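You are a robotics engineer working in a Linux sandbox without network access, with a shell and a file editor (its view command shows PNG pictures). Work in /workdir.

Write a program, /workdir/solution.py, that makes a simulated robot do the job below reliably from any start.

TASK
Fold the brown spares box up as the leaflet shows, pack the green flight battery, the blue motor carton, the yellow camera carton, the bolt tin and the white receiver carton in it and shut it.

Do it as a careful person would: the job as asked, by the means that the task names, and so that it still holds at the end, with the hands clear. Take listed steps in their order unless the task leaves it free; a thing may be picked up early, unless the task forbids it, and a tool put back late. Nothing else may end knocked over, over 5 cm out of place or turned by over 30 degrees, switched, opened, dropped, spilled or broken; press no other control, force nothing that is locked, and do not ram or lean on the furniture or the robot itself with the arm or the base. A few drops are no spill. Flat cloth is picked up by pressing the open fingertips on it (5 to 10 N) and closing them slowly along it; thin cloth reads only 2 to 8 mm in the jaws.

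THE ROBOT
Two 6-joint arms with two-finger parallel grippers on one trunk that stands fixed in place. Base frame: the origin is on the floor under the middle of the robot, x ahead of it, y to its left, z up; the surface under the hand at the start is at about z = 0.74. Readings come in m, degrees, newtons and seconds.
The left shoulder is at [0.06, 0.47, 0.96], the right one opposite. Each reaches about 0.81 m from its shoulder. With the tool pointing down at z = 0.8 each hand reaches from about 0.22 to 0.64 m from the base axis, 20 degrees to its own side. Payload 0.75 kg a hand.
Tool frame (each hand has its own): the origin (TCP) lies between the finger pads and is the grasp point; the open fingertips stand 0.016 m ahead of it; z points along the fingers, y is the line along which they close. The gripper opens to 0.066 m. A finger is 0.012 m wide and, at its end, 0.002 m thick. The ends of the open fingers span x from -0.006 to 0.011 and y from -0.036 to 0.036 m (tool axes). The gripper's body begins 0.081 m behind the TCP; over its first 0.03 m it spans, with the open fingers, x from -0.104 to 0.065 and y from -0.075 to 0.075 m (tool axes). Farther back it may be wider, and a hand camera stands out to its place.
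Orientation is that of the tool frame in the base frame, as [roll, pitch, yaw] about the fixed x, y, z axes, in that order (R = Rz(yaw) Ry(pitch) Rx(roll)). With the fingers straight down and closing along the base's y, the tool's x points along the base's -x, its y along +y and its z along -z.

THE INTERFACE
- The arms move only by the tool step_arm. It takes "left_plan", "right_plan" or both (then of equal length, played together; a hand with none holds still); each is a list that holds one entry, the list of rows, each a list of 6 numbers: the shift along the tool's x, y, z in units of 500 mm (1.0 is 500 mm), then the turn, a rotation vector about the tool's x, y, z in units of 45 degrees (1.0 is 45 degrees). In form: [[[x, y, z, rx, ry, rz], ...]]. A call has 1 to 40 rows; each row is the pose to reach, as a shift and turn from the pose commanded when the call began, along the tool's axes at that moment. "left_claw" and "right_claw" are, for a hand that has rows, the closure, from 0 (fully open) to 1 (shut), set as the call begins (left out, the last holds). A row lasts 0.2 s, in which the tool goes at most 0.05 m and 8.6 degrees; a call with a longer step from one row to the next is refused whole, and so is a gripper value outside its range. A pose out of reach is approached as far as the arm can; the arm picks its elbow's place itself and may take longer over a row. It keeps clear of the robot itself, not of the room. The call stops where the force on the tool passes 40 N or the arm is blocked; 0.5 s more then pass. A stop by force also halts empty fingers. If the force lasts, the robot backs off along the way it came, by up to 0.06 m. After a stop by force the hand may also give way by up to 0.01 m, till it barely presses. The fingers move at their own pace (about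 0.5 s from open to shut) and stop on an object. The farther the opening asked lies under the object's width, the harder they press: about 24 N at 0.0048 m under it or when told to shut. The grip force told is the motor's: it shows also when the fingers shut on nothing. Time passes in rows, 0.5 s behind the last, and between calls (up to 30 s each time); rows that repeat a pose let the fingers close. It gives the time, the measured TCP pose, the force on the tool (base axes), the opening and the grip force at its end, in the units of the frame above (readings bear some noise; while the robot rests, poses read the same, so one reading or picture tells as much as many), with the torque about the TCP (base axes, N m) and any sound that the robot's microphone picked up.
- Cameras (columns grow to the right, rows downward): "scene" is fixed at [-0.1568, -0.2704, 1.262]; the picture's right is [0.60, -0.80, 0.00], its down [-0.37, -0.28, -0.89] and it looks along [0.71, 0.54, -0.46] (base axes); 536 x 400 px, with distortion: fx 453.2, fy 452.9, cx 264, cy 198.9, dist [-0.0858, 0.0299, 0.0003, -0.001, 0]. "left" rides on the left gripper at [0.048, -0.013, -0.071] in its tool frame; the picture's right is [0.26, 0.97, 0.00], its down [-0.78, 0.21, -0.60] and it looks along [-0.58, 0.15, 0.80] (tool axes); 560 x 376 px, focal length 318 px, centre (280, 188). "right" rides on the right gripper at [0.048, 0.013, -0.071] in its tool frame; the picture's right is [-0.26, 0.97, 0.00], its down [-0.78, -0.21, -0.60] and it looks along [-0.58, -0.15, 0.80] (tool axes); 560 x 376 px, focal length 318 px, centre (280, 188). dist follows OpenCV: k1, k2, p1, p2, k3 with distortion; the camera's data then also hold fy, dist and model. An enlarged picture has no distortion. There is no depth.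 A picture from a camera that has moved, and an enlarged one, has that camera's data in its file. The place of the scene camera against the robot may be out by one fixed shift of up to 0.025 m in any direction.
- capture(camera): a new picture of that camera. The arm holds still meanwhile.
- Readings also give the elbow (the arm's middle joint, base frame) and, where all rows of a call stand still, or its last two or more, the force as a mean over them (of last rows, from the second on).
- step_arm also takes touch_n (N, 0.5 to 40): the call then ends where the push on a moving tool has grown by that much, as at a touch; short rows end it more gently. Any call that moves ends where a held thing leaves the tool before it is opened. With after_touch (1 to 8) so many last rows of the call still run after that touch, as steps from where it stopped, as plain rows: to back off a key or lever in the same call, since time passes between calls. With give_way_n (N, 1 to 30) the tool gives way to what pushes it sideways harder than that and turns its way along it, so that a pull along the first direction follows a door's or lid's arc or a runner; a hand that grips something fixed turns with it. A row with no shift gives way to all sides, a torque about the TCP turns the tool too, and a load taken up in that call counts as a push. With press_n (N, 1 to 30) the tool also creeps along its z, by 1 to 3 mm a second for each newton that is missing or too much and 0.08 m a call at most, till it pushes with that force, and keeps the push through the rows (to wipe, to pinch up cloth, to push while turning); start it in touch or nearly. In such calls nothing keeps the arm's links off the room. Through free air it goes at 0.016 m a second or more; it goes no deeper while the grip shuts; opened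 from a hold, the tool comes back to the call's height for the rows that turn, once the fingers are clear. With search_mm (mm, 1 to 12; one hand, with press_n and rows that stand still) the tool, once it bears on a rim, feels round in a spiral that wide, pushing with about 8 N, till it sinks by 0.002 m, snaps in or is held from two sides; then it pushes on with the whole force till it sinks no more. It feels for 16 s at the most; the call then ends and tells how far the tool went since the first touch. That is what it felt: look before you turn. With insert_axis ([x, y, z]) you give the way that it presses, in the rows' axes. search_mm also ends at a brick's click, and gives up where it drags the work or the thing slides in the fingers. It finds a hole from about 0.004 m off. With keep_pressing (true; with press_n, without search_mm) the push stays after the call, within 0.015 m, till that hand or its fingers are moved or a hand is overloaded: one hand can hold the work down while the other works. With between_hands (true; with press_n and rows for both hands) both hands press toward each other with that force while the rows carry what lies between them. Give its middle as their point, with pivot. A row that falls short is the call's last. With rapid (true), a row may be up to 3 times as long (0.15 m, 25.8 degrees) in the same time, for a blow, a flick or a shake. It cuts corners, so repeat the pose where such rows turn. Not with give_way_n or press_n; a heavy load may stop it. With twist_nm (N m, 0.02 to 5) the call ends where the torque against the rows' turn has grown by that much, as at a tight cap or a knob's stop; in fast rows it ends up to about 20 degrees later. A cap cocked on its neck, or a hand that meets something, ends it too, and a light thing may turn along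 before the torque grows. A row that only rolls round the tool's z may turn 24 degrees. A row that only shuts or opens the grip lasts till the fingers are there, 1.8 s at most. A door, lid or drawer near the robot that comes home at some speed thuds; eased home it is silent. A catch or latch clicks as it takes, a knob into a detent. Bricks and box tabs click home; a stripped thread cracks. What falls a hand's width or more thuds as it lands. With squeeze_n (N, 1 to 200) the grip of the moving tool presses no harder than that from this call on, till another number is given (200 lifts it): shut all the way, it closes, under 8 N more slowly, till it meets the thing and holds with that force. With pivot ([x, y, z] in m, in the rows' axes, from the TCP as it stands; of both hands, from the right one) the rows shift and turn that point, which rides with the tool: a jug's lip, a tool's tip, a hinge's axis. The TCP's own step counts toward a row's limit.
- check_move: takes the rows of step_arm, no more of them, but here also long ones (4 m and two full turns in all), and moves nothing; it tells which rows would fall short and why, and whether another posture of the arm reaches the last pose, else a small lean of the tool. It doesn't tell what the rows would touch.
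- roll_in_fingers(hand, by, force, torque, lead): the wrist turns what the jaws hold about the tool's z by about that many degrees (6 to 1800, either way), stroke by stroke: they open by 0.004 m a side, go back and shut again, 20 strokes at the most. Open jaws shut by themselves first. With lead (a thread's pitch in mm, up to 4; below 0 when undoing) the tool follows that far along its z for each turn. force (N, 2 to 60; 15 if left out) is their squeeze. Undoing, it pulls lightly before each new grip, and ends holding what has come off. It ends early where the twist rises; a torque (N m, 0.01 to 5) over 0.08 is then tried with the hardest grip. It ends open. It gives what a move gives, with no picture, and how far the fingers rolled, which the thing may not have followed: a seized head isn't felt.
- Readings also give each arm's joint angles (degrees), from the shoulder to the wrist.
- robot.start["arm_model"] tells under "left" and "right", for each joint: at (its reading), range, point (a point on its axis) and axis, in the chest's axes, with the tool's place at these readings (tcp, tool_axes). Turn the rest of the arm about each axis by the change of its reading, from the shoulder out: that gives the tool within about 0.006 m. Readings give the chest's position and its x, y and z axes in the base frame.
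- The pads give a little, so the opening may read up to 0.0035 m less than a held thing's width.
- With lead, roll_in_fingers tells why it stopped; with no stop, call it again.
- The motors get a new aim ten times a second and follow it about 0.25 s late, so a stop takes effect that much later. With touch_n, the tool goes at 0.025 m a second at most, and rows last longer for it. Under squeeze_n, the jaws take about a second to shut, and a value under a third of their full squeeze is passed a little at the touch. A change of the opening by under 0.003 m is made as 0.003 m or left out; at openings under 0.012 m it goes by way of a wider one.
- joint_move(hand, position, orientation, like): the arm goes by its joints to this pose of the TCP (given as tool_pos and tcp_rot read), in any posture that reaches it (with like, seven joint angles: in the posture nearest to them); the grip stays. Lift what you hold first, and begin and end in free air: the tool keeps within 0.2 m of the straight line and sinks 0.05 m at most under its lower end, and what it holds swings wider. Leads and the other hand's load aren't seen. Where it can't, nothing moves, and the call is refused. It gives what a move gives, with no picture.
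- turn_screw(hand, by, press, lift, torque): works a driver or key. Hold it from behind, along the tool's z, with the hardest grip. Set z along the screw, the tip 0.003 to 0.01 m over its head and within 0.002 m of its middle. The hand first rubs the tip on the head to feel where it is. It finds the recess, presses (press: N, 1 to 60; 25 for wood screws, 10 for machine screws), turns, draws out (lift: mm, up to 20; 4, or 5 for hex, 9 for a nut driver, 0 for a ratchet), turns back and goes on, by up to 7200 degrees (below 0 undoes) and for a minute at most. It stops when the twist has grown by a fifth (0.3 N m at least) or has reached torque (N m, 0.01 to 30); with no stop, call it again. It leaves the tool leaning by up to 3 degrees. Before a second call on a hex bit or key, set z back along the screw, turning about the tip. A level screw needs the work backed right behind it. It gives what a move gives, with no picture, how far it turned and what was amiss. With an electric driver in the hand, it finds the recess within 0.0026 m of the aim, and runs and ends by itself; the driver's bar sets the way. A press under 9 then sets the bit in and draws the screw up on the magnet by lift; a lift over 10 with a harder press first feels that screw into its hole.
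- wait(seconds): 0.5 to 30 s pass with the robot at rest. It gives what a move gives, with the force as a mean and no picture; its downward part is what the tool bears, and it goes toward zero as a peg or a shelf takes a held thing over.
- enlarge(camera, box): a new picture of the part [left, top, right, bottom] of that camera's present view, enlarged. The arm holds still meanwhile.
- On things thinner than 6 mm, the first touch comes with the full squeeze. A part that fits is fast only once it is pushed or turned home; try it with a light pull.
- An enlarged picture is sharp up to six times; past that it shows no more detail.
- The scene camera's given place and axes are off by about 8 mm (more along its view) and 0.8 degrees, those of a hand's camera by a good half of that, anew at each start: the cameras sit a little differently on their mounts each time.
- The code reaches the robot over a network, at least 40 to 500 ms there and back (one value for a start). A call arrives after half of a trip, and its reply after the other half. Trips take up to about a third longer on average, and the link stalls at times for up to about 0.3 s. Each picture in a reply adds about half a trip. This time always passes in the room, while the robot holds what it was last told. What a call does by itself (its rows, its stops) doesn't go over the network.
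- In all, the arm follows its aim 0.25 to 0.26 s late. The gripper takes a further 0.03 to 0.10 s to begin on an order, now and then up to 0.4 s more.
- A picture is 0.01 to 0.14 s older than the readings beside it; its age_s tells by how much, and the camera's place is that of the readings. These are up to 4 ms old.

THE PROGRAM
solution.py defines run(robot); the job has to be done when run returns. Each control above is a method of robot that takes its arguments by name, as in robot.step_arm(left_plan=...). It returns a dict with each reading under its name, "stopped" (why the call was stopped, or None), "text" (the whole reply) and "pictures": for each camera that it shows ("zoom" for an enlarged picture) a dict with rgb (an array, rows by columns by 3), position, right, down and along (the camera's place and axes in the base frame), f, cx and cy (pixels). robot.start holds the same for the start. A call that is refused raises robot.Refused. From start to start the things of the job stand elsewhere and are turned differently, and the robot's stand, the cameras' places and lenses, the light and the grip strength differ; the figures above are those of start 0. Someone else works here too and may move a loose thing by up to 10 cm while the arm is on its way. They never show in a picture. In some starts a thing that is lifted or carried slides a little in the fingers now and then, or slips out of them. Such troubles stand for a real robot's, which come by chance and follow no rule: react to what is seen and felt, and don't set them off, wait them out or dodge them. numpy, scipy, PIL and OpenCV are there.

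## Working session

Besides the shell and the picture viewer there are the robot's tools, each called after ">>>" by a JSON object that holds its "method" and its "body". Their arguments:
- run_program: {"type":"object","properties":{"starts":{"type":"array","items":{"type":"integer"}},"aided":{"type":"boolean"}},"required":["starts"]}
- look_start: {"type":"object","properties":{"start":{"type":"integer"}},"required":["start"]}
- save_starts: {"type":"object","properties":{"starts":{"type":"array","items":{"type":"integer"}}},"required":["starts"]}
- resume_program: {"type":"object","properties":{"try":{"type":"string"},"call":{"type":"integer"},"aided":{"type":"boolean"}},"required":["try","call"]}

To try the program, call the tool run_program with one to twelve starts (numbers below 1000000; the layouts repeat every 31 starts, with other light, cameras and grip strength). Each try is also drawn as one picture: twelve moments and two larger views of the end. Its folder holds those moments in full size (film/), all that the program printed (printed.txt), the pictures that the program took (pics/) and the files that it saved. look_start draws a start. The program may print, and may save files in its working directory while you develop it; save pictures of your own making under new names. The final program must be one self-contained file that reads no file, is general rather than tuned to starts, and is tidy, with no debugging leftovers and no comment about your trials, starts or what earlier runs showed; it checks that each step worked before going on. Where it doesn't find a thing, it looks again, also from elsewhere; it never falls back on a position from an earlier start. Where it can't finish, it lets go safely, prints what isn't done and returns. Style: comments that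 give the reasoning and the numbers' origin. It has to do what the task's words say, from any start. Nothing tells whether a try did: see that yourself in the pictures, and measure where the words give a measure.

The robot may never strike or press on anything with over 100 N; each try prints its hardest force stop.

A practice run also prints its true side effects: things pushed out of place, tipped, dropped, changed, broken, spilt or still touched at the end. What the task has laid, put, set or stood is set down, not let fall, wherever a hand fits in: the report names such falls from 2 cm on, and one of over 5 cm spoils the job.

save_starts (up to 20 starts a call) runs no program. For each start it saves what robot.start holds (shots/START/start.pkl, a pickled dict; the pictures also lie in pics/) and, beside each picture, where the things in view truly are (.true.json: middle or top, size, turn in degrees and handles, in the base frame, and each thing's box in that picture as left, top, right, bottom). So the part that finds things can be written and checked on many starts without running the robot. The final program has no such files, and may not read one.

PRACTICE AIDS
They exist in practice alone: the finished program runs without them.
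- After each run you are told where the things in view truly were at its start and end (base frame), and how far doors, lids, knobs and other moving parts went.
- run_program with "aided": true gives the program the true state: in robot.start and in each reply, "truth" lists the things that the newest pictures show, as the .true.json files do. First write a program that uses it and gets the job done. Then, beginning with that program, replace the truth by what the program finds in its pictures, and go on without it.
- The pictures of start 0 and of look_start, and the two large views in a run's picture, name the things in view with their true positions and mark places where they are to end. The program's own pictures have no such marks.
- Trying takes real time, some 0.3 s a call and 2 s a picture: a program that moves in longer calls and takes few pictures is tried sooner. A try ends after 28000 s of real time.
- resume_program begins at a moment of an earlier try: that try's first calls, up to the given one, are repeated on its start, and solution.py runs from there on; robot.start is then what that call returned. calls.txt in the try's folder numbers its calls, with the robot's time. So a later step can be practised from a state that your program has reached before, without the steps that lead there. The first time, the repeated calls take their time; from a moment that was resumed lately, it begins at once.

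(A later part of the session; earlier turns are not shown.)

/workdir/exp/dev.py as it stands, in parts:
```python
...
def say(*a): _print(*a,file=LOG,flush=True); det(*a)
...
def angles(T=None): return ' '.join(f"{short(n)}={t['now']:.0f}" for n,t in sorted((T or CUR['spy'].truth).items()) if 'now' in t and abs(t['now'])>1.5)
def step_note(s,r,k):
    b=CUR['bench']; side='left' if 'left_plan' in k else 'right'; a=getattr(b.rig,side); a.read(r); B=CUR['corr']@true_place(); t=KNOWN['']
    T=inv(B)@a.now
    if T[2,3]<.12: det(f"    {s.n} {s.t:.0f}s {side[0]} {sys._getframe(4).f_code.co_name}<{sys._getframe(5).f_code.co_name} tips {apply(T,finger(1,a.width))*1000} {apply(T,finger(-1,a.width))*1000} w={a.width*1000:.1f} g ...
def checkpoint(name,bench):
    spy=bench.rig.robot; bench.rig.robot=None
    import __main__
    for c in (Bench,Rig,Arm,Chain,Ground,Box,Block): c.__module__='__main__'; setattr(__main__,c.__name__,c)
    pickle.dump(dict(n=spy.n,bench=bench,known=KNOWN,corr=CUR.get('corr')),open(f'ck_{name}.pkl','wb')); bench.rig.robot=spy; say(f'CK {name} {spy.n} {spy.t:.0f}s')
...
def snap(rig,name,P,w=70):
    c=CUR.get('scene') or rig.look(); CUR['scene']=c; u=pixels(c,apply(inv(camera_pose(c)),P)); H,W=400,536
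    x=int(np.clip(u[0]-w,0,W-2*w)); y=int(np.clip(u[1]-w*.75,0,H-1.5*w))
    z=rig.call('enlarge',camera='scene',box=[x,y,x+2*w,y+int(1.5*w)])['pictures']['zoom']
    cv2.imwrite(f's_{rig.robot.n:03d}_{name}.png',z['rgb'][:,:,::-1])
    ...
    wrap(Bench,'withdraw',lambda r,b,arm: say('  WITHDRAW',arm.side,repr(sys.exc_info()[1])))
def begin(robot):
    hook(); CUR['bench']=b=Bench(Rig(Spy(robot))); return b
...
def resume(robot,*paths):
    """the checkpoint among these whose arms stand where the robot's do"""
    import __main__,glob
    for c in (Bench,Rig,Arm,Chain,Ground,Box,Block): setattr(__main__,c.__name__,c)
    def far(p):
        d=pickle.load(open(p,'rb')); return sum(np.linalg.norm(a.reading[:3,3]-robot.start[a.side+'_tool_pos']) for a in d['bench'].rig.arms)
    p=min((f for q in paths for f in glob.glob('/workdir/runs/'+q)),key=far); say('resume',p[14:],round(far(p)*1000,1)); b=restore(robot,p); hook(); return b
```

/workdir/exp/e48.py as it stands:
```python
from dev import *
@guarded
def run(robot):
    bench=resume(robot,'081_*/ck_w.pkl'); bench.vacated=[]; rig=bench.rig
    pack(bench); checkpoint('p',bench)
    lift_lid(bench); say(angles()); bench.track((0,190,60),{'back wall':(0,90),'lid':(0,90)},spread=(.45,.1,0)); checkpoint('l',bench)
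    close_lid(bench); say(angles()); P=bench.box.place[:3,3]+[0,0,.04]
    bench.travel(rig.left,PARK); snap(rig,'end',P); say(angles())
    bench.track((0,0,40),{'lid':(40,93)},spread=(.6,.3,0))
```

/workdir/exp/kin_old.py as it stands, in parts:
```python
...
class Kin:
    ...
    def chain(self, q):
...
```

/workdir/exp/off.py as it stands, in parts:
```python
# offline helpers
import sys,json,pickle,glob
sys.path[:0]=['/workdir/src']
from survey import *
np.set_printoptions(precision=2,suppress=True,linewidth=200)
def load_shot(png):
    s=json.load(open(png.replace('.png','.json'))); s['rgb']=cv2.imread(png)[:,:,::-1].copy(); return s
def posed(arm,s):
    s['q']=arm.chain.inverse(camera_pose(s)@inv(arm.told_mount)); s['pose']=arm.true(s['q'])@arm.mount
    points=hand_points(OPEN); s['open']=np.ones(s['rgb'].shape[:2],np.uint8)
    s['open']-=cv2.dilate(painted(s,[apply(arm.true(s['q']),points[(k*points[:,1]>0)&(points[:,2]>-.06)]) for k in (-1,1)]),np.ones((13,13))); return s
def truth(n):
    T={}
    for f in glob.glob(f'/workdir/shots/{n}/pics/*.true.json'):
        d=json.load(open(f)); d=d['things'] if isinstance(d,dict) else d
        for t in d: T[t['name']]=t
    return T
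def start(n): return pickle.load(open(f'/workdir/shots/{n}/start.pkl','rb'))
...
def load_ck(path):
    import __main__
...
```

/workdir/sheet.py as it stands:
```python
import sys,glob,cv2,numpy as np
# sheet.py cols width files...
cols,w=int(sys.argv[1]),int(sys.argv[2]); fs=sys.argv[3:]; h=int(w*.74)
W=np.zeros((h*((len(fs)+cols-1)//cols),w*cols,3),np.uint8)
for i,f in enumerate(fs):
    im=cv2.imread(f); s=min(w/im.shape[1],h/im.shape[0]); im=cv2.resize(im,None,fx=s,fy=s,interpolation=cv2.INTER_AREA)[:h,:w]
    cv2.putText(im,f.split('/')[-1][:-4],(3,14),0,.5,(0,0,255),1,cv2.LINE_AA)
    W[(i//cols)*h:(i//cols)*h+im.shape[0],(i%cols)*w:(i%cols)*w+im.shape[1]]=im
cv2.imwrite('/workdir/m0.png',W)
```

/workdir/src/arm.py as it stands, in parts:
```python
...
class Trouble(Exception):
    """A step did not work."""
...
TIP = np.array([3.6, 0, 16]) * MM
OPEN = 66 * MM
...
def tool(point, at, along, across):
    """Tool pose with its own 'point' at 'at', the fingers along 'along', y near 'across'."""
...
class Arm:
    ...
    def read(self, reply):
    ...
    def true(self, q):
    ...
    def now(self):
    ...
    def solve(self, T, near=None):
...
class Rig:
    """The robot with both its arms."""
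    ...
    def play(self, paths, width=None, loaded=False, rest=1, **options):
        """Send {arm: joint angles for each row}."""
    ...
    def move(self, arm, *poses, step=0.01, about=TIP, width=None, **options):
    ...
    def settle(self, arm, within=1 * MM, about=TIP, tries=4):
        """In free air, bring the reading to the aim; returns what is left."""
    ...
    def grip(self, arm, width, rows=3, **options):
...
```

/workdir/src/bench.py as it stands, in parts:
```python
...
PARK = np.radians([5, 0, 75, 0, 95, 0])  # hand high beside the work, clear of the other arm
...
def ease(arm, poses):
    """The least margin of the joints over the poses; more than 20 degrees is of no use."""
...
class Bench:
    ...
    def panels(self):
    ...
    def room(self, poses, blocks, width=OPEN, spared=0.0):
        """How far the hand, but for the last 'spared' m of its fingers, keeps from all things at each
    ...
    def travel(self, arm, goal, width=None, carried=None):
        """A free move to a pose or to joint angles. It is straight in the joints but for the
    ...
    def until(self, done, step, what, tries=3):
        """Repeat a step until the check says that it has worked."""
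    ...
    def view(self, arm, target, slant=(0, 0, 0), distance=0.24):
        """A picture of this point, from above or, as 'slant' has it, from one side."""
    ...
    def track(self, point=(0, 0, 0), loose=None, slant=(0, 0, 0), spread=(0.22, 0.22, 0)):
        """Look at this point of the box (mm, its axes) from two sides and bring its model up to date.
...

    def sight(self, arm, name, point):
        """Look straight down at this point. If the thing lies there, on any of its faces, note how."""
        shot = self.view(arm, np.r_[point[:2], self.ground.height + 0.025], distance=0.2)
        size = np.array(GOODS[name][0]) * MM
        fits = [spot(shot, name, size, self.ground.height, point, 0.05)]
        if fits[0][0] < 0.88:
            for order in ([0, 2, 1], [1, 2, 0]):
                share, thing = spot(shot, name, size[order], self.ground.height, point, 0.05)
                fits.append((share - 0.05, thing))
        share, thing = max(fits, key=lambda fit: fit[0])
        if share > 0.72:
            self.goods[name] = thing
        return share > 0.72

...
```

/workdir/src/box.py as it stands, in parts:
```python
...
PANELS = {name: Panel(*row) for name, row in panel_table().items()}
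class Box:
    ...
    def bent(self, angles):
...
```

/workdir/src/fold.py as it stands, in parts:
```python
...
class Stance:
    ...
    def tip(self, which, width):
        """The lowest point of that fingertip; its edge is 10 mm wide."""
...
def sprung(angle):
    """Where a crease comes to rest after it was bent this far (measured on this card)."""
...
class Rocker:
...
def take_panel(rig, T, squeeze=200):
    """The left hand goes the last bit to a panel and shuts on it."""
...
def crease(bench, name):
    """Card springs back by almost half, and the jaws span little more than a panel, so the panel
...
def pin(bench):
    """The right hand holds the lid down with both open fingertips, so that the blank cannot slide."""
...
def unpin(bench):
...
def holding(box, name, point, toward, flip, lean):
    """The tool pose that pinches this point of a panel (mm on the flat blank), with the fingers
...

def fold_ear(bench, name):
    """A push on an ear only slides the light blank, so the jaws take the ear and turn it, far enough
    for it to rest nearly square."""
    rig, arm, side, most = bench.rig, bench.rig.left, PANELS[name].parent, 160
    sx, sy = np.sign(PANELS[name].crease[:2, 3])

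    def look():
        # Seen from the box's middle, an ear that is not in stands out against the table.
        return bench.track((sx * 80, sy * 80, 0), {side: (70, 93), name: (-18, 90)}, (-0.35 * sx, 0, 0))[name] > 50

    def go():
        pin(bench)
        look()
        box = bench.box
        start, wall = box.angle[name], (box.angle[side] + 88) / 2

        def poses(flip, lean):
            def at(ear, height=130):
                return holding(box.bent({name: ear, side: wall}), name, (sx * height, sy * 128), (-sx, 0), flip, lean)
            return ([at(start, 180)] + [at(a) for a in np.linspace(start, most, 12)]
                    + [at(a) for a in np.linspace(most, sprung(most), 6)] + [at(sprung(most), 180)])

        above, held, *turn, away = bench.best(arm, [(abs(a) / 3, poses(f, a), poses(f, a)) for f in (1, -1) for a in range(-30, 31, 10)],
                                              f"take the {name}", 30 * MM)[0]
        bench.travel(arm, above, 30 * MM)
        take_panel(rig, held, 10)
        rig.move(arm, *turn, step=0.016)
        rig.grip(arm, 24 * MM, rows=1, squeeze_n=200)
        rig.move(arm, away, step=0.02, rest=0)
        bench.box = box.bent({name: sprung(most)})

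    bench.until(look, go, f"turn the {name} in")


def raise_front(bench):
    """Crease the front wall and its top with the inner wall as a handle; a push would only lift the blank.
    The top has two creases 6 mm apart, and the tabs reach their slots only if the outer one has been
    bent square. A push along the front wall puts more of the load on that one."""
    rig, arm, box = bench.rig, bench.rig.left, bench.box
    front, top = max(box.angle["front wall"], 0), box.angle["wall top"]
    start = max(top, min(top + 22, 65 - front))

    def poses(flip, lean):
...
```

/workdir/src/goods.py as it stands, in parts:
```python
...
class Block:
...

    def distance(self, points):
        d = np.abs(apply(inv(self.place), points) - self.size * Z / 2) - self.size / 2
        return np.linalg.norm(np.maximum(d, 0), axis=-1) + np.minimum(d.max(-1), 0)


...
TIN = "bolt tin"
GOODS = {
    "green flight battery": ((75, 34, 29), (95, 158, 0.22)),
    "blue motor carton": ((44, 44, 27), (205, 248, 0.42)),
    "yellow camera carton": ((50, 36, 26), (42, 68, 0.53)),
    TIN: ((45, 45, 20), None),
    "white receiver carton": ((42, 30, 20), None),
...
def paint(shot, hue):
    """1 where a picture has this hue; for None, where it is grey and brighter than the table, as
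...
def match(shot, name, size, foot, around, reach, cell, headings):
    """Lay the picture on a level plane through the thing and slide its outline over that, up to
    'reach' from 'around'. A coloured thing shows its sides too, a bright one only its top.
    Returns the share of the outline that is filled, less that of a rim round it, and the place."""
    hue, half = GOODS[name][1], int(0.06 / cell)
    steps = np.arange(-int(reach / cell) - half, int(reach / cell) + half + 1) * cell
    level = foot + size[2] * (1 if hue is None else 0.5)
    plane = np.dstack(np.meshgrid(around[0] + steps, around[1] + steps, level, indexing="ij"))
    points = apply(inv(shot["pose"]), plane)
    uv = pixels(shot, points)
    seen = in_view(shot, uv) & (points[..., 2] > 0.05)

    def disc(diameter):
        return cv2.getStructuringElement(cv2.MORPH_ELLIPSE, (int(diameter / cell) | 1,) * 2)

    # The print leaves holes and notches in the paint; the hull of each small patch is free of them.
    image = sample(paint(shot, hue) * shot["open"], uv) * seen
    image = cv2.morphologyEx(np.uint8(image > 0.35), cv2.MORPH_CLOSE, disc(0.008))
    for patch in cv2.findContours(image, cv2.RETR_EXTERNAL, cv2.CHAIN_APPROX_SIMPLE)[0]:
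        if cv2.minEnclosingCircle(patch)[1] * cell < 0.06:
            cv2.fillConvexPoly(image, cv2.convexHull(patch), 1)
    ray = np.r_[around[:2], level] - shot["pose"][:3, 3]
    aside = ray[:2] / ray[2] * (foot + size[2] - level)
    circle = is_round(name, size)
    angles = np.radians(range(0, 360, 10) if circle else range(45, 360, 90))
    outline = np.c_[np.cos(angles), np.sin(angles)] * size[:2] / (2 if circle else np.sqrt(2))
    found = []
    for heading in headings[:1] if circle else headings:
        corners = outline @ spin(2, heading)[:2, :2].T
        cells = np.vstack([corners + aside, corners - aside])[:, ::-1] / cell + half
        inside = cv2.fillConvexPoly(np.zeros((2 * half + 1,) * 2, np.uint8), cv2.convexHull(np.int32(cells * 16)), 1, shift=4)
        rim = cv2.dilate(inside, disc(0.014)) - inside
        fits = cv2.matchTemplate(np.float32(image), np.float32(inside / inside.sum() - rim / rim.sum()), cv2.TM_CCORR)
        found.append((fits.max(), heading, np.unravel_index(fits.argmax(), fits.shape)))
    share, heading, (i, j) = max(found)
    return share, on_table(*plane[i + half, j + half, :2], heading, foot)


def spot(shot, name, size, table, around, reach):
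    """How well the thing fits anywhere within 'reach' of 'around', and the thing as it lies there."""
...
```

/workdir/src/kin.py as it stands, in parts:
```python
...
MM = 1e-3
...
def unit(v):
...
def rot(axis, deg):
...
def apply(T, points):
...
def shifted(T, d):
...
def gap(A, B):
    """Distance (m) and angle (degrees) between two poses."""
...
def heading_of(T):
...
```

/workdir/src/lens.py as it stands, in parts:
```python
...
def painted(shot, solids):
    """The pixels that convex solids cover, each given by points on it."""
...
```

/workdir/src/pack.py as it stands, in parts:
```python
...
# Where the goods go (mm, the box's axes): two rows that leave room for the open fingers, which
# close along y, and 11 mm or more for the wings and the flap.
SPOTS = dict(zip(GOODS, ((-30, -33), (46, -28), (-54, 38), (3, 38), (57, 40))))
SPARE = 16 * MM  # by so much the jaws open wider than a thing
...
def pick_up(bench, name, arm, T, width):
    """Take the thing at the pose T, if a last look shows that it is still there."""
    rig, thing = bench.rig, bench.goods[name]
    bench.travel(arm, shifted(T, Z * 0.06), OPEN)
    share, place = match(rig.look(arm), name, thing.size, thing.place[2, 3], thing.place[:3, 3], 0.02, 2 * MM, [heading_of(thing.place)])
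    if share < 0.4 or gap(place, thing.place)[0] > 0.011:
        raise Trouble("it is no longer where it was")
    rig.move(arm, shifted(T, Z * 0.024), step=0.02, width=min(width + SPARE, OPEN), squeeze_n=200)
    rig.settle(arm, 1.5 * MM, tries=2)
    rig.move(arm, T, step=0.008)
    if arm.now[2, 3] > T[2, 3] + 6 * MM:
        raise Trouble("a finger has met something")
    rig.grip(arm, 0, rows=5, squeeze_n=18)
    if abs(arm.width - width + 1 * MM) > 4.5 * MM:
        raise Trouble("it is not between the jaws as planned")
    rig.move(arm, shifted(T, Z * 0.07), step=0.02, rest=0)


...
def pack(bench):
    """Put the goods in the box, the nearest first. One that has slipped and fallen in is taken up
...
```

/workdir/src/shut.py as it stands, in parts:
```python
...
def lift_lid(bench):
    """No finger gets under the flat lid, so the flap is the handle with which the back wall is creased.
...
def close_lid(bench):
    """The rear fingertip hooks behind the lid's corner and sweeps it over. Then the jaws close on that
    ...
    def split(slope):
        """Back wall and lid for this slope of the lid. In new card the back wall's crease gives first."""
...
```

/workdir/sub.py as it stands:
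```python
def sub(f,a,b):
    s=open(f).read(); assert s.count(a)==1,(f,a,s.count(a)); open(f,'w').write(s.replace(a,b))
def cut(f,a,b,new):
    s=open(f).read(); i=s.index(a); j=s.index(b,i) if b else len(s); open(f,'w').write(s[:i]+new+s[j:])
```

View /workdir/m0.png

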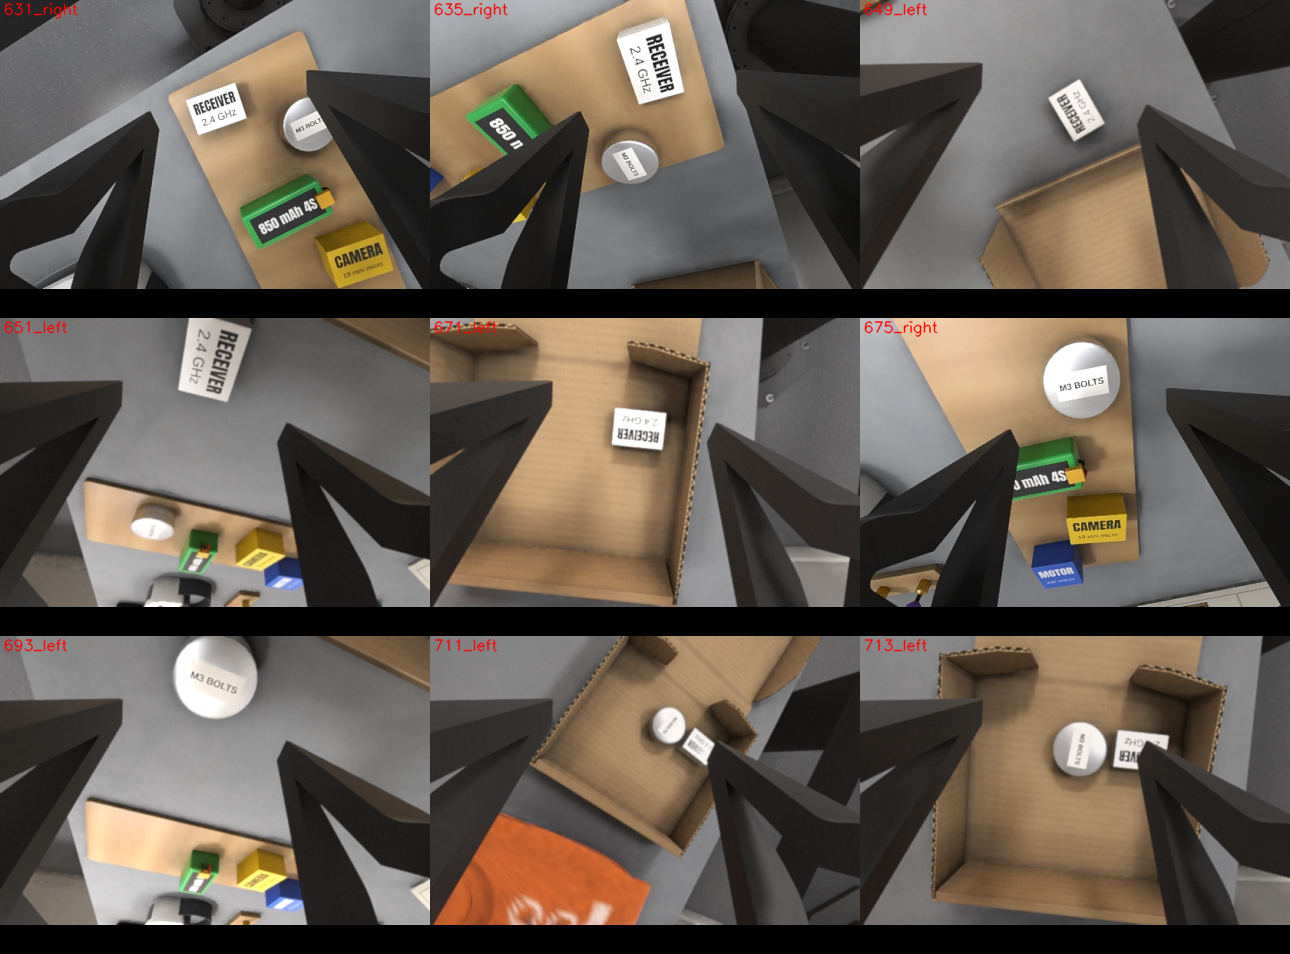

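```bash
cd /workdir && python3 - <<'EOF'
from sub import *
sub('src/pack.py','((-30, -33), (46, -28), (-54, 38), (3, 38), (57, 40))','((30, -35), (-46, -28), (-2, 38), (55, 31), (-57, 40))')
sub('src/pack.py','''# close along y, and 11 mm or more for the wings and the flap.''','''# close along y, and 12 mm or more for the wings and the flap. The two bright things lie apart.''')
cut('src/pack.py','''    bench.travel(arm, shifted(T, Z * 0.06), OPEN)
    share''','''    if arm.now[2, 3] > T[2, 3] + 6''','''    bench.travel(arm, shifted(T, Z * 0.06), OPEN)
    rig.move(arm, shifted(T, Z * 0.036), step=0.015)
    rig.settle(arm, 1.5 * MM, tries=2)
    share, place = match(bench.without_twin(rig.look(arm), name), name, thing.size, thing.place[2, 3], thing.place[:3, 3],
                         0.02, 2 * MM, [heading_of(thing.place)])
    if share < 0.4 or gap(place, thing.place)[0] > 0.009:
        raise Trouble("it is no longer where it was")
    rig.move(arm, T, step=0.007, width=min(width + SPARE, OPEN), squeeze_n=200)
''')
sub('src/bench.py','''    def sight(self, arm, name, point):''','''    def without_twin(self, shot, name):
        """The picture without the other thing of the same paint, which might run into this one."""
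        twins = [thing.corners() for other, thing in self.goods.items() if other != name and GOODS[other][1] == GOODS[name][1]]
        return shot | {"open": shot["open"] * (1 - cv2.dilate(painted(shot, twins), np.ones((5, 5))))}

    def sight(self, arm, name, point):''')
sub('src/bench.py','''shot = self.view(arm, np.r_[point[:2], self.ground.height + 0.025], distance=0.2)''','''shot = self.without_twin(self.view(arm, np.r_[point[:2], self.ground.height + 0.025], distance=0.2), name)''')
sub('src/goods.py','''    def distance(self, points):''','''    def corners(self):
        return apply(self.place, np.array([(x, y, z) for x in (-0.5, 0.5) for y in (-0.5, 0.5) for z in (0, 1)]) * self.size)

    def distance(self, points):''')
EOF
./b exp/e48.py; python3 exp/o9.py 24 6 | cut -c1-200
```

```text
24 -0.25 w R-3/0(36,-3) L-2/10 | b R-4/0(36,-5) L-2/10 | g R-7/0(36,-5) L-6/10 | y R-3/0(36,-5) L-2/10 | b R-5/0(36,-5) L-3/10 13s
6 -0.11 b R-3/0(36,-0) L-1/0 | y R-2/0(36,-0) L-1/0 | g R-3/10(36,3) L-1/0 | b R-4/10(36,0) L-2/0 | w R-11/40(36,-1) L-1/0 10s
```

>>> {"method": "resume_program", "body": {"try": "081_start24", "call": 569, "aided": true}}

```text
start 24: the program ran to its end; ended at 1673 s after 267 calls; force stops 0; side effects: none; picture: runs/083_start24/film.png
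truly, at the start (base frame, m): brown spares box middle [0.415, 0.201, 0.741], turned 169.0 degrees; green flight battery middle [0.404, -0.264, 0.76], turned 88.0 degrees; brown spares box inside top [0.415, 0.199, 0.743], turned 169.0 degrees; blue motor carton middle [0.533, -0.286, 0.759], turned 89.0 degrees; yellow camera carton middle [0.471, -0.231, 0.759], turned 80.0 degrees; bolt tin middle [0.346, -0.213, 0.756], turned 85.0 degrees; white receiver carton middle [0.297, -0.273, 0.756], turned 79.0 degrees; picking board middle [0.419, -0.253, 0.743], turned 85.0 degrees; brown spares box lid flap middle [0.353, -0.13, 0.741], turned to 0.0 degrees (shut 90.0, open 0.0); brown spares box back wall middle [0.393, 0.085, 0.741], turned to -0.0 degrees (shut 90.0, open 0.0); brown spares box right back ear middle [0.274, 0.108, 0.741], turned to 0.0 degrees (shut 90.0, open 0.0); brown spares box left lid wing middle [0.482, -0.048, 0.741], turned to 0.0 degrees (shut 90.0, open 0.0); brown spares box lid middle [0.373, -0.025, 0.741], turned to 0.0 degrees (shut 90.0, open 0.0); brown spares box right side middle [0.295, 0.223, 0.741], turned to 0.0 degrees (shut 90.0, open 0.0); brown spares box right lid wing middle [0.262, -0.007, 0.741], turned to 0.0 degrees (shut 90.0, open 0.0); brown spares box left back ear middle [0.513, 0.064, 0.741], turned to 0.0 degrees (shut 90.0, open 0.0)
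truly, at the end (base frame, m): brown spares box middle [0.413, 0.335, 0.741], turned 174.0 degrees; green flight battery middle [0.388, 0.373, 0.757], turned -5.0 degrees; brown spares box inside top [0.412, 0.333, 0.743], turned 174.0 degrees; blue motor carton middle [0.46, 0.36, 0.756], turned -100.0 degrees; yellow camera carton middle [0.41, 0.298, 0.756], turned -3.0 degrees; bolt tin middle [0.354, 0.312, 0.753], turned 76.0 degrees; white receiver carton middle [0.468, 0.288, 0.753], turned -6.0 degrees; brown spares box right back ear middle [0.335, 0.249, 0.767], turned to 79.1 degrees (shut 90.0, open 0.0); brown spares box right side middle [0.316, 0.345, 0.767], turned to 89.3 degrees (shut 90.0, open 0.0); brown spares box right lid wing middle [0.293, 0.135, 0.803], turned to 68.6 degrees (shut 90.0, open 0.0); brown spares box right front ear middle [0.354, 0.43, 0.767], turned to 89.6 degrees (shut 90.0, open 0.0); brown spares box wall top middle [0.421, 0.423, 0.793], turned to 81.9 degrees (shut 90.0, open 0.0); brown spares box back wall middle [0.401, 0.218, 0.742], turned to 0.4 degrees (shut 90.0, open 0.0); brown spares box lid middle [0.391, 0.119, 0.785], turned to 29.8 degrees (shut 90.0, open 0.0); brown spares box inner wall middle [0.421, 0.419, 0.768], turned to 97.2 degrees (shut 90.0, open 0.0); brown spares box left back ear middle [0.472, 0.234, 0.768], turned to 77.3 degrees (shut 90.0, open 0.0)
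truly, parts that move: brown spares box lid flap turns from 90 (shut) to 0 (open) degrees: 0 at the start, 0 to 82.7 on the way, 72.6 at the end; brown spares box back wall turns from 90 (shut) to 0 (open) degrees: -0 at the start, -0 to 8.6 on the way, 0.4 at the end; brown spares box right back ear turns from 90 (shut) to 0 (open) degrees: 0 at the start, 0 to 79.2 on the way, 79.1 at the end; brown spares box left lid wing turns from 90 (shut) to 0 (open) degrees: 0 at the start, 0 to 69.7 on the way, 69.7 at the end; brown spares box lid turns from 90 (shut) to 0 (open) degrees: 0 at the start, 0 to 38.9 on the way, 29.8 at the end; brown spares box right side turns from 90 (shut) to 0 (open) degrees: 0 at the start, 0 to 89.5 on the way, 89.3 at the end; brown spares box right lid wing turns from 90 (shut) to 0 (open) degrees: 0 at the start, 0 to 68.7 on the way, 68.6 at the end; brown spares box left back ear turns from 90 (shut) to 0 (open) degrees: 0 at the start, 0 to 77.4 on the way, 77.3 at the end
```

```bash
cd /workdir; W=140 ./lg 083 24 | grep -E "carried|CK|PRINT|STOP|WITH|FAIL|fit|hover|=" | cut -c1-130 | tail -42; ./dt2 083 24 "lift_lid|take_panel" | head
```

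```text
 hover 0.91 [ 0. -2.]
 587 1105s carried receiver False in box [ 11. 369. 10.] yaw 7
 hover 0.93 [ 0. -2.]
 605 1142s carried receiver True in box [-60. 41. 13.] yaw 0
 609 1149s fit 0.97 e 2,-1,-0.5 @409,343,174
 hover 0.84 [ 0. -2.]
 628 1188s carried tin False in box [ 11. 370. 10.] yaw -2
 hover 0.76 [0. 2.]
 646 1226s carried tin True in box [56. 29. 13.] yaw -9
 650 1233s fit 0.99 e 1,-1,-0.4 @410,344,174
 hover 0.82 [2. 8.]
 667 1271s carried flight False in box [ 10. 394. 14.] yaw 7
 hover 0.37 [ 2. -6.]
 PRINT pack the green flight battery: it is no longer where it was
 WITHDRAW left Trouble('it is no longer where it was')
 hover 0.49 [ 2. -14.]
 PRINT pack the green flight battery: it is no longer where it was
 WITHDRAW left Trouble('it is no longer where it was')
 hover 0.47 [ 2. -8.]
 700 1343s carried flight True in box [ 28. -35. 17.] yaw 1
 704 1351s fit 1.00 e 1,-1,-0.4 @410,344,174
 hover 0.86 [0. 4.]
 721 1394s carried camera False in box [ 12. 368. 13.] yaw 3
 hover 0.68 [ 2. -4.]
 738 1431s carried camera True in box [ 0. 36. 16.] yaw 2
 742 1438s fit 0.99 e 1,-1,-0.4 @410,344,174
 hover 0.76 [-6. 0.]
 762 1488s carried motor False in box [ 9. 369. 13.] yaw 8
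 hover 0.69 [ 4. -10.]
 PRINT pack the blue motor carton: it is no longer where it was
 WITHDRAW left Trouble('it is no longer where it was')
 hover 0.77 [ 4. -8.]
 787 1541s carried motor True in box [-44. -30. 16.] yaw -4
 791 1549s fit 1.00 e 1,-1,-0.4 @410,344,174
CK p 793 1552s
LBE=77 LLW=70 LS=89 L=26 LF=67 RBE=79 RLW=69 RS=89
 804 1583s fit 0.99 e -2,-1,-0.3 @411,338,174 BW 4/1 L 22/26
CK l 804 1583s
FW=90 IW=97 LBE=77 LS=89 RBE=79 RS=89 WT=82
FW=90 IW=97 LFE=90 LS=89 RFE=90 WT=82
 836 1672s fit 0.65*18 e -0,-2,-0.3 @412,342,174 L 86/30
 795 1561s l take_panel (292.8 21.9) (338.4 17.) w=45.9 g=0 F=[-1 3 4] | LBE=77 LLW=70 LF=72 RBE=79 RLW=69 RS=90
 796 1563s l grip<take_panel (318.4 18.7) (320.3 18.5) w=1.9 g=25 F=[-0 2 8] | LBE=77 LLW=70 LF=83 RBE=79 RLW=69 RS=90
```

View /workdir/runs/083_start24/film.png

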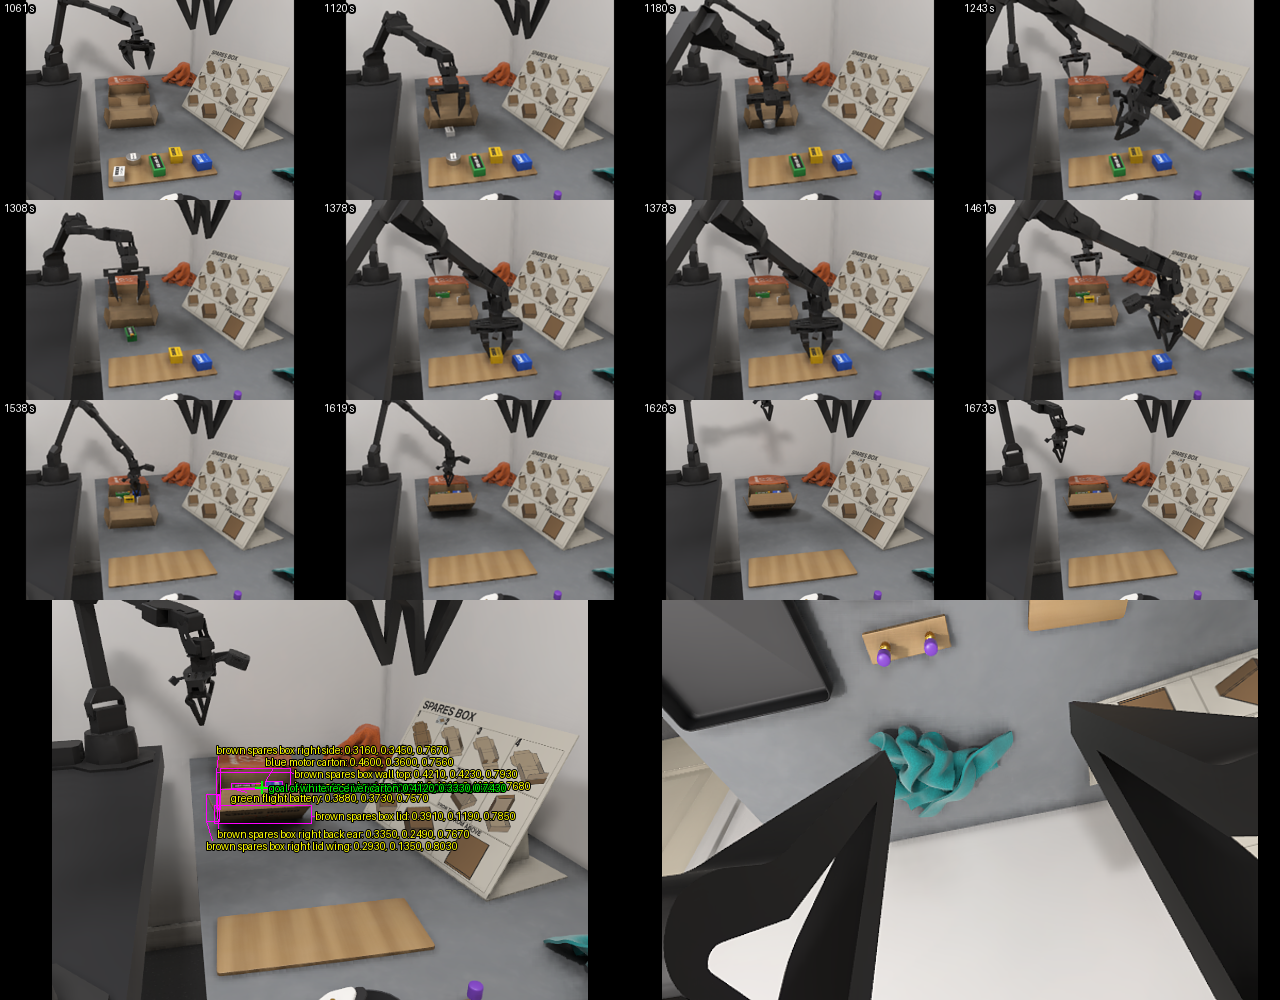

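```bash
cd /workdir && python3 - <<'EOF'
from sub import *
sub('src/goods.py','''    ray = np.r_[around[:2], level] - shot["pose"][:3, 3]
    aside = ray[:2] / ray[2] * (foot + size[2] - level)
''','''    eye = shot["pose"][:3, 3] - np.r_[around[:2], level]
''')
sub('src/goods.py','''        cells = np.vstack([corners + aside, corners - aside])[:, ::-1] / cell + half
''','''        shown = [eye[:2] + (corners - eye[:2]) * eye[2] / (eye[2] - k * (foot + size[2] - level)) for k in (-1, 1)]
        cells = np.vstack(shown)[:, ::-1] / cell + half
''')
sub('src/goods.py','int(0.06 / cell)\n    steps','int(0.07 / cell)\n    steps')
EOF
cat > /tmp/t.py <<'EOF'
exec(open('/workdir/exp/off.py').read())
b=load_ck('/workdir/runs/083_start24/ck_p.pkl')['bench']
fs=sorted(glob.glob('/workdir/runs/083_start24/pics/*.png'))
print(len(fs)); last=None; show=[]
for f in fs:
    if not ('left' in f or 'right' in f): continue
    arm=b.rig.left if 'left' in f else b.rig.right; s=posed(arm,load_shot(f)); T=arm.true(s['q']); tip=apply(T,TIP)
    if tip[2]<.81 and last is not None:
        best=max(((spot(last,n,np.array(GOODS[n][0])*MM,b.ground.height,tip,.01),n) for n in GOODS),key=lambda r:r[0][0]); (sh,th),n=best
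        share,pl=match(s,n,th.size,th.place[2,3],th.place[:3,3],.02,2*MM,[heading_of(th.place)])
        print(f[-13:],n.split()[1],round(sh,2),round(share,2),(pl[:2,3]-th.place[:2,3])*1000,(th.place[:2,3]-tip[:2])*1000)
        if n[0] in 'gb' and n!=TIN:
            im=s['rgb'].copy(); im[paint(s,GOODS[n][1])>0]//=2; cv2.drawContours(im,cv2.findContours(painted(s,[th.corners()]),0,1)[0],-1,(255,0,0)); cv2.imwrite(f'/tmp/h{len(show)}.png',im[:,:,::-1]); show.append(1)
    last=s
EOF
python3 /tmp/t.py; python3 sheet.py 3 400 /tmp/h[0-5].png
```

```text
52
637_right.png receiver 0.96 0.9 [ 0. -2.] [0. 0.]
/655_left.png receiver 0.99 0.97 [0. 0.] [ 0. -2.]
678_right.png tin 0.94 0.84 [ 0. -2.] [-1. -1.]
/698_left.png tin 0.87 0.78 [0. 2.] [0. 0.]
720_right.png flight 0.89 0.77 [-2. -4.] [-1. -3.]
/737_left.png flight 0.93 0.4 [ 0. -4.] [ 0. -2.]
/744_left.png flight 0.9 0.47 [-2.  0.] [ 1. -4.]
/753_left.png flight 0.9 0.45 [-2.  0.] [ 1. -4.]
775_right.png camera 0.95 0.93 [0. 0.] [0. 1.]
/793_left.png camera 0.94 0.66 [ 2. -4.] [-1. -1.]
817_right.png motor 0.94 0.79 [-2.  0.] [ 0. -1.]
/835_left.png motor 0.95 0.7 [ 0. -2.] [ 0. -1.]
/842_left.png motor 0.92 0.74 [-2.  0.] [ 1. -1.]
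```

View /workdir/m0.png

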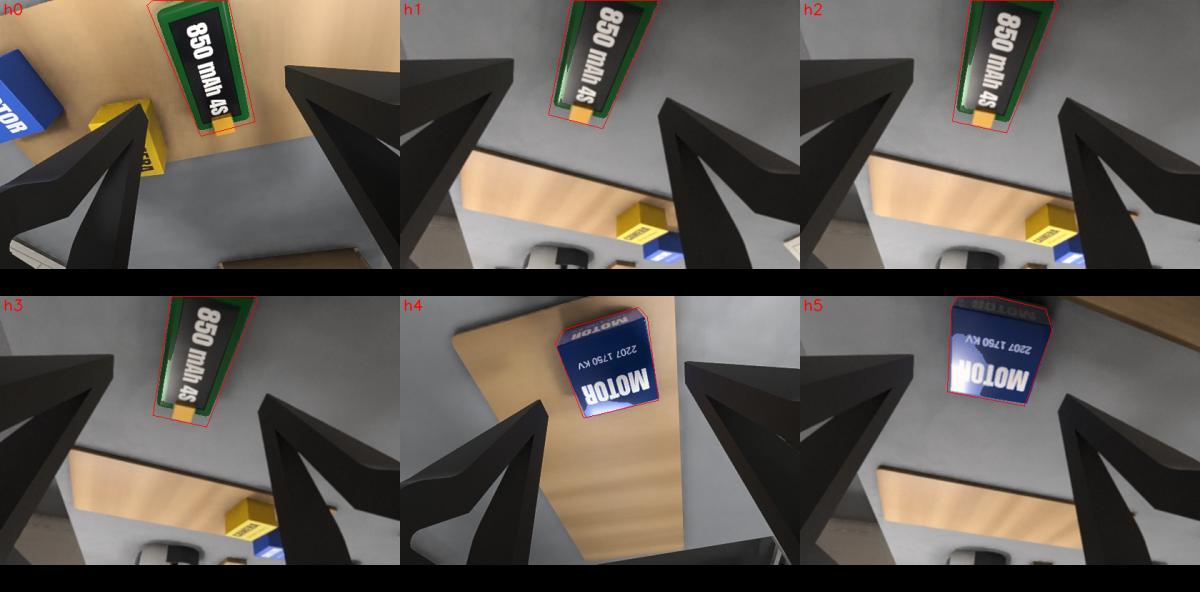

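```bash
cd /workdir && python3 - <<'EOF'
from sub import *
sub('src/pack.py','share < 0.4 or gap(place, thing.place)[0] > 0.009','share < 0.25 or gap(place, thing.place)[0] > 0.011')
cut('src/fold.py','def fold_ear(','def raise_front(','''def fold_ear(bench, name):
    """Turn an ear so far that it rests square. While the sides are loose a push only bends them, so
    the jaws take a front ear. A back ear is pushed with shut fingers, which get it nearer to the side:
    it runs 18 degrees ahead of them. Left short of square, it would jam the back wall."""
    rig, arm, side = bench.rig, bench.rig.left, PANELS[name].parent
    sx, sy = np.sign(PANELS[name].crease[:2, 3])
    ahead, most, least = (0, 160, 50) if "front" in name else (18, 167, 81)

    def look():
        # Seen from the box's middle, an ear that is not in stands out against the table.
        return bench.track((sx * 80, sy * 80, 0), {side: (70, 93), name: (-18, 96)}, (-0.35 * sx, 0, 0))[name] > least

    def go():
        pin(bench)
        look()
        box = bench.box
        start, wall, rest = box.angle[name] - 1.8 * ahead, (box.angle[side] + 88) / 2, sprung(most) - 1.8 * ahead

        def poses(flip, lean):
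            def at(ear, height=130):
                return holding(box.bent({name: ear, side: wall}), name, (sx * height, sy * 128), (-sx, 0), flip, lean)
            return ([at(start, 180)] + [at(a) for a in np.linspace(start, most - ahead, 12)]
                    + [at(a) for a in np.linspace(most - ahead, rest, 6)] + [at(rest, 180)])

        above, held, *turn, away = bench.best(arm, [(abs(a) / 3, poses(f, a), poses(f, a)) for f in (1, -1) for a in range(-30, 31, 10)],
                                              f"turn the {name}", 30 * MM)[0]
        bench.travel(arm, above, 0 if ahead else 30 * MM)
        if ahead:
            rig.move(arm, held, *turn, away, step=0.016)
        else:
            take_panel(rig, held, 10)
            rig.move(arm, *turn, step=0.016)
            rig.grip(arm, 24 * MM, rows=1, squeeze_n=200)
            rig.move(arm, away, step=0.02, rest=0)
        bench.box = box.bent({name: sprung(most)})

    bench.until(look, go, f"turn the {name} in")


''')
sub('exp/dev.py','if T[2,3]<.12:','if T[2,3]<CUR.get("high",.12):')
sub('exp/dev.py',"def begin(robot):",'''def stepwise(rig):
    """every pose of a move in a call of its own"""
    f=Rig.move
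    def g(self,arm,*poses,**k):
        for i,T in enumerate(poses): f(self,arm,T,**(k if i==len(poses)-1 else k|{'rest':0}))
    Rig.move=g; CUR['high']=.4
def begin(robot):''')
EOF
cat > exp/e49.py <<'EOF'
from dev import *
@guarded
def run(robot):
    bench=resume(robot,'081_*/ck_w.pkl'); bench.vacated=[]; rig=bench.rig
    R=rig.right; p=apply(bench.box.place,np.array([20,262,2])*MM); out=unit((p-R.chain.shoulder)*[1,1,0])
    T=max((tool(TIP+X*5*MM*f,p,rot(np.cross(out,Z),30)@-Z,f*np.cross(Z,out)) for f in (1,-1)),key=lambda T:T[2,0]*-1)
    bench.travel(R,shifted(T,Z*.07),OPEN); rig.move(R,shifted(T,Z*.01),step=.02,rest=0); rig.move(R,T,step=.005,rest=0)
    R.press,R.press_at,R.drag,R.pinning=14,TIP,np.zeros(3),True; rig.play({R:[R.aim]},loaded=True)
    for n in ('left back ear','right back ear'):
        try: fold_ear(bench,n)
        except Trouble as t: say(t)
    unpin(bench); say(angles()); checkpoint('e',bench)
    pack(bench); checkpoint('p',bench); stepwise(rig); rig.look()
    lift_lid(bench); say(angles()); bench.track((0,190,60),{'back wall':(0,90),'lid':(0,90)},spread=(.45,.1,0)); checkpoint('l',bench)
    if bench.box.angle['back wall']<12: return
    rig.look(); close_lid(bench); say(angles()); P=bench.box.place[:3,3]+[0,0,.04]
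    bench.travel(rig.left,PARK); snap(rig,'end',P); say(angles())
    bench.track((0,0,40),{'lid':(40,93)},spread=(.6,.3,0))
EOF
./b exp/e49.py
```

```text
(no output)
```

>>> {"method": "resume_program", "body": {"try": "081_start24", "call": 569, "aided": true}}

```text
start 24: the program ran to its end; ended at 1069 s after 3 calls; force stops 0; side effects: none; picture: runs/084_start24/film.png
truly, at the start (base frame, m): brown spares box middle [0.415, 0.201, 0.741], turned 169.0 degrees; green flight battery middle [0.404, -0.264, 0.76], turned 88.0 degrees; brown spares box inside top [0.415, 0.199, 0.743], turned 169.0 degrees; blue motor carton middle [0.533, -0.286, 0.759], turned 89.0 degrees; yellow camera carton middle [0.471, -0.231, 0.759], turned 80.0 degrees; bolt tin middle [0.346, -0.213, 0.756], turned 85.0 degrees; white receiver carton middle [0.297, -0.273, 0.756], turned 79.0 degrees; picking board middle [0.419, -0.253, 0.743], turned 85.0 degrees; brown spares box lid flap middle [0.353, -0.13, 0.741], turned to 0.0 degrees (shut 90.0, open 0.0); brown spares box back wall middle [0.393, 0.085, 0.741], turned to -0.0 degrees (shut 90.0, open 0.0); brown spares box right back ear middle [0.274, 0.108, 0.741], turned to 0.0 degrees (shut 90.0, open 0.0); brown spares box left lid wing middle [0.482, -0.048, 0.741], turned to 0.0 degrees (shut 90.0, open 0.0); brown spares box lid middle [0.373, -0.025, 0.741], turned to 0.0 degrees (shut 90.0, open 0.0); brown spares box right side middle [0.295, 0.223, 0.741], turned to 0.0 degrees (shut 90.0, open 0.0); brown spares box right lid wing middle [0.262, -0.007, 0.741], turned to 0.0 degrees (shut 90.0, open 0.0); brown spares box left back ear middle [0.513, 0.064, 0.741], turned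 to 0.0 degrees (shut 90.0, open 0.0)
truly, at the end (base frame, m): brown spares box middle [0.413, 0.338, 0.742], turned 174.0 degrees; green flight battery middle [0.404, -0.264, 0.76], turned 88.0 degrees; brown spares box inside top [0.413, 0.336, 0.743], turned 174.0 degrees; blue motor carton middle [0.533, -0.286, 0.759], turned 89.0 degrees; yellow camera carton middle [0.471, -0.231, 0.759], turned 80.0 degrees; bolt tin middle [0.346, -0.213, 0.756], turned 85.0 degrees; white receiver carton middle [0.297, -0.273, 0.756], turned 79.0 degrees; brown spares box lid flap middle [0.38, 0.018, 0.762], turned to 72.3 degrees (shut 90.0, open 0.0); brown spares box lid middle [0.389, 0.11, 0.741], turned to 0.0 degrees (shut 90.0, open 0.0); brown spares box left lid wing middle [0.487, 0.097, 0.76], turned to 69.7 degrees (shut 90.0, open 0.0); brown spares box right lid wing middle [0.29, 0.117, 0.76], turned to 68.7 degrees (shut 90.0, open 0.0); brown spares box back wall middle [0.401, 0.221, 0.742], turned to -0.0 degrees (shut 90.0, open 0.0); brown spares box left back ear middle [0.472, 0.237, 0.768], turned to 77.3 degrees (shut 90.0, open 0.0); brown spares box right back ear middle [0.335, 0.252, 0.767], turned to 79.1 degrees (shut 90.0, open 0.0); brown spares box left side middle [0.509, 0.328, 0.767], turned to 88.8 degrees (shut 90.0, open 0.0); brown spares box right side middle [0.316, 0.348, 0.767], turned to 89.5 degrees (shut 90.0, open 0.0)
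truly, parts that move: brown spares box lid flap turns from 90 (shut) to 0 (open) degrees: 0 at the start, 0 to 72.3 on the way, 72.3 at the end; brown spares box back wall turns from 90 (shut) to 0 (open) degrees: -0 at the start, -0 to -0 on the way, -0 at the end; brown spares box right back ear turns from 90 (shut) to 0 (open) degrees: 0 at the start, 0 to 79.1 on the way, 79.1 at the end; brown spares box left lid wing turns from 90 (shut) to 0 (open) degrees: 0 at the start, 0 to 69.7 on the way, 69.7 at the end; brown spares box lid turns from 90 (shut) to 0 (open) degrees: 0 at the start, 0 to 0 on the way, 0 at the end; brown spares box right side turns from 90 (shut) to 0 (open) degrees: 0 at the start, 0 to 89.5 on the way, 89.5 at the end; brown spares box right lid wing turns from 90 (shut) to 0 (open) degrees: 0 at the start, 0 to 68.7 on the way, 68.7 at the end; brown spares box left back ear turns from 90 (shut) to 0 (open) degrees: 0 at the start, 0 to 77.3 on the way, 77.3 at the end
```

```bash
cd /workdir && ./lg 084 24 | tail -8
```

```text
 ~~~~~~~~~~~~^^^^^^^^^^^^^^^^^^^^^^^^^
 File "solution.py", line 1029, in travel
 rig.swing(arm, *max(ways, key=lambda way: way[0])[1][[3, 15, 18]], width=width)
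 ~~~~~~~~~^^^^^^^^^^^^^^^^^^^^^^^^^^^^^^^^^^^^^^^^^^^^^^^^^^^^^^^^^^^^^^^^^^^^^^
 File "solution.py", line 415, in swing
 raise Trouble(f"the {arm.side} hand did not get where it was sent")
<run_path>.Trouble: the right hand did not get where it was sent
```

```bash
cd /workdir && cat > /tmp/t.py <<'EOF'
exec(open('/workdir/exp/off.py').read())
bench=load_ck('/workdir/runs/081_start24/ck_w.pkl')['bench']; R=bench.rig.right
for x,y in ((20,262),(40,275),(50,285)):
  p=apply(bench.box.place,np.array([x,y,2])*MM); out=unit((p-R.chain.shoulder)*[1,1,0])
  for l in (20,30,35,40):
    for f in (1,-1):
        T=tool(TIP+X*5*MM*f,p,rot(np.cross(out,Z),l)@-Z,f*np.cross(Z,out)); print(x,y,l,f,round(ease(R,[T,shifted(T,Z*.07)])),round(bench.room([T],[b for b,n in zip(bench.panels(),PANELS) if n!='lid'])[0]*1000),np.degrees(R.solve(T)).round() if R.solve(T) is not None else '')
EOF
python3 /tmp/t.py | awk '$5>-12'; tail -4 runs/084_start24/calls.txt
```

```text
20 262 20 1 7 12 [62. 59. 54. -3. 46. -0.]
20 262 20 -1 -9 10 [  62.   58.   56.   -3.   45. -180.]
20 262 30 1 13 -1 [62. 53. 69. -3. 27. -0.]
20 262 30 -1 -9 1 [  62.   53.   71.   -3.   25. -180.]
20 262 35 1 9 0 [62. 51. 75. -3. 17. -0.]
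20 262 35 -1 -9 0 [  62.   51.   76.   -3.   16. -180.]
20 262 40 1 0 -1 [62. 50. 80. -2.  8. -0.]
20 262 40 -1 -9 -1 [  62.   50.   81.   -3.    7. -180.]
40 275 20 1 12 6 [63. 54. 63. -3. 41. -0.]
40 275 20 -1 -9 2 [  63.   54.   65.   -3.   40. -180.]
40 275 30 1 15 1 [63. 50. 76. -3. 23. -0.]
40 275 30 -1 -9 -1 [  63.   49.   78.   -3.   22. -180.]
40 275 35 1 6 -1 [63. 48. 82. -3. 14. -0.]
40 275 35 -1 -9 -1 [  63.   48.   83.   -3.   13. -180.]
40 275 40 1 -3 -1 [63. 47. 86. -2.  5. -0.]
40 275 40 -1 -9 -1 [  63.   47.   87.   -3.    4. -180.]
50 285 20 1 14 -1 [64. 52. 68. -3. 39. -0.]
50 285 20 -1 -9 -1 [  64.   51.   70.   -3.   37. -180.]
50 285 30 1 12 -1 [64. 47. 81. -3. 20. -0.]
50 285 30 -1 -9 -1 [  64.   47.   82.   -3.   19. -180.]
50 285 35 1 4 -1 [64. 46. 86. -2. 12. -0.]
50 285 35 -1 -9 -1 [  64.   46.   87.   -3.   11. -180.]
50 285 40 1 -5 -1 [64. 46. 90. -2.  3. -0.]
50 285 40 -1 -9 -1 [  64.   45.   91.   -3.    2. -180.]
569 1061.5 s capture
570 1062.4 s joint_move
571 1067.6 s step_arm
572 1068.5 s joint_move
```

```bash
cd /workdir && python3 - <<'EOF'
from sub import *
sub('exp/e49.py',"T=max((tool(TIP+X*5*MM*f,p,rot(np.cross(out,Z),30)@-Z,f*np.cross(Z,out)) for f in (1,-1)),key=lambda T:T[2,0]*-1)","T=tool(TIP+X*5*MM,p,rot(np.cross(out,Z),20)@-Z,np.cross(Z,out))")
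EOF
./b exp/e49.py
```

```text
(no output)
```

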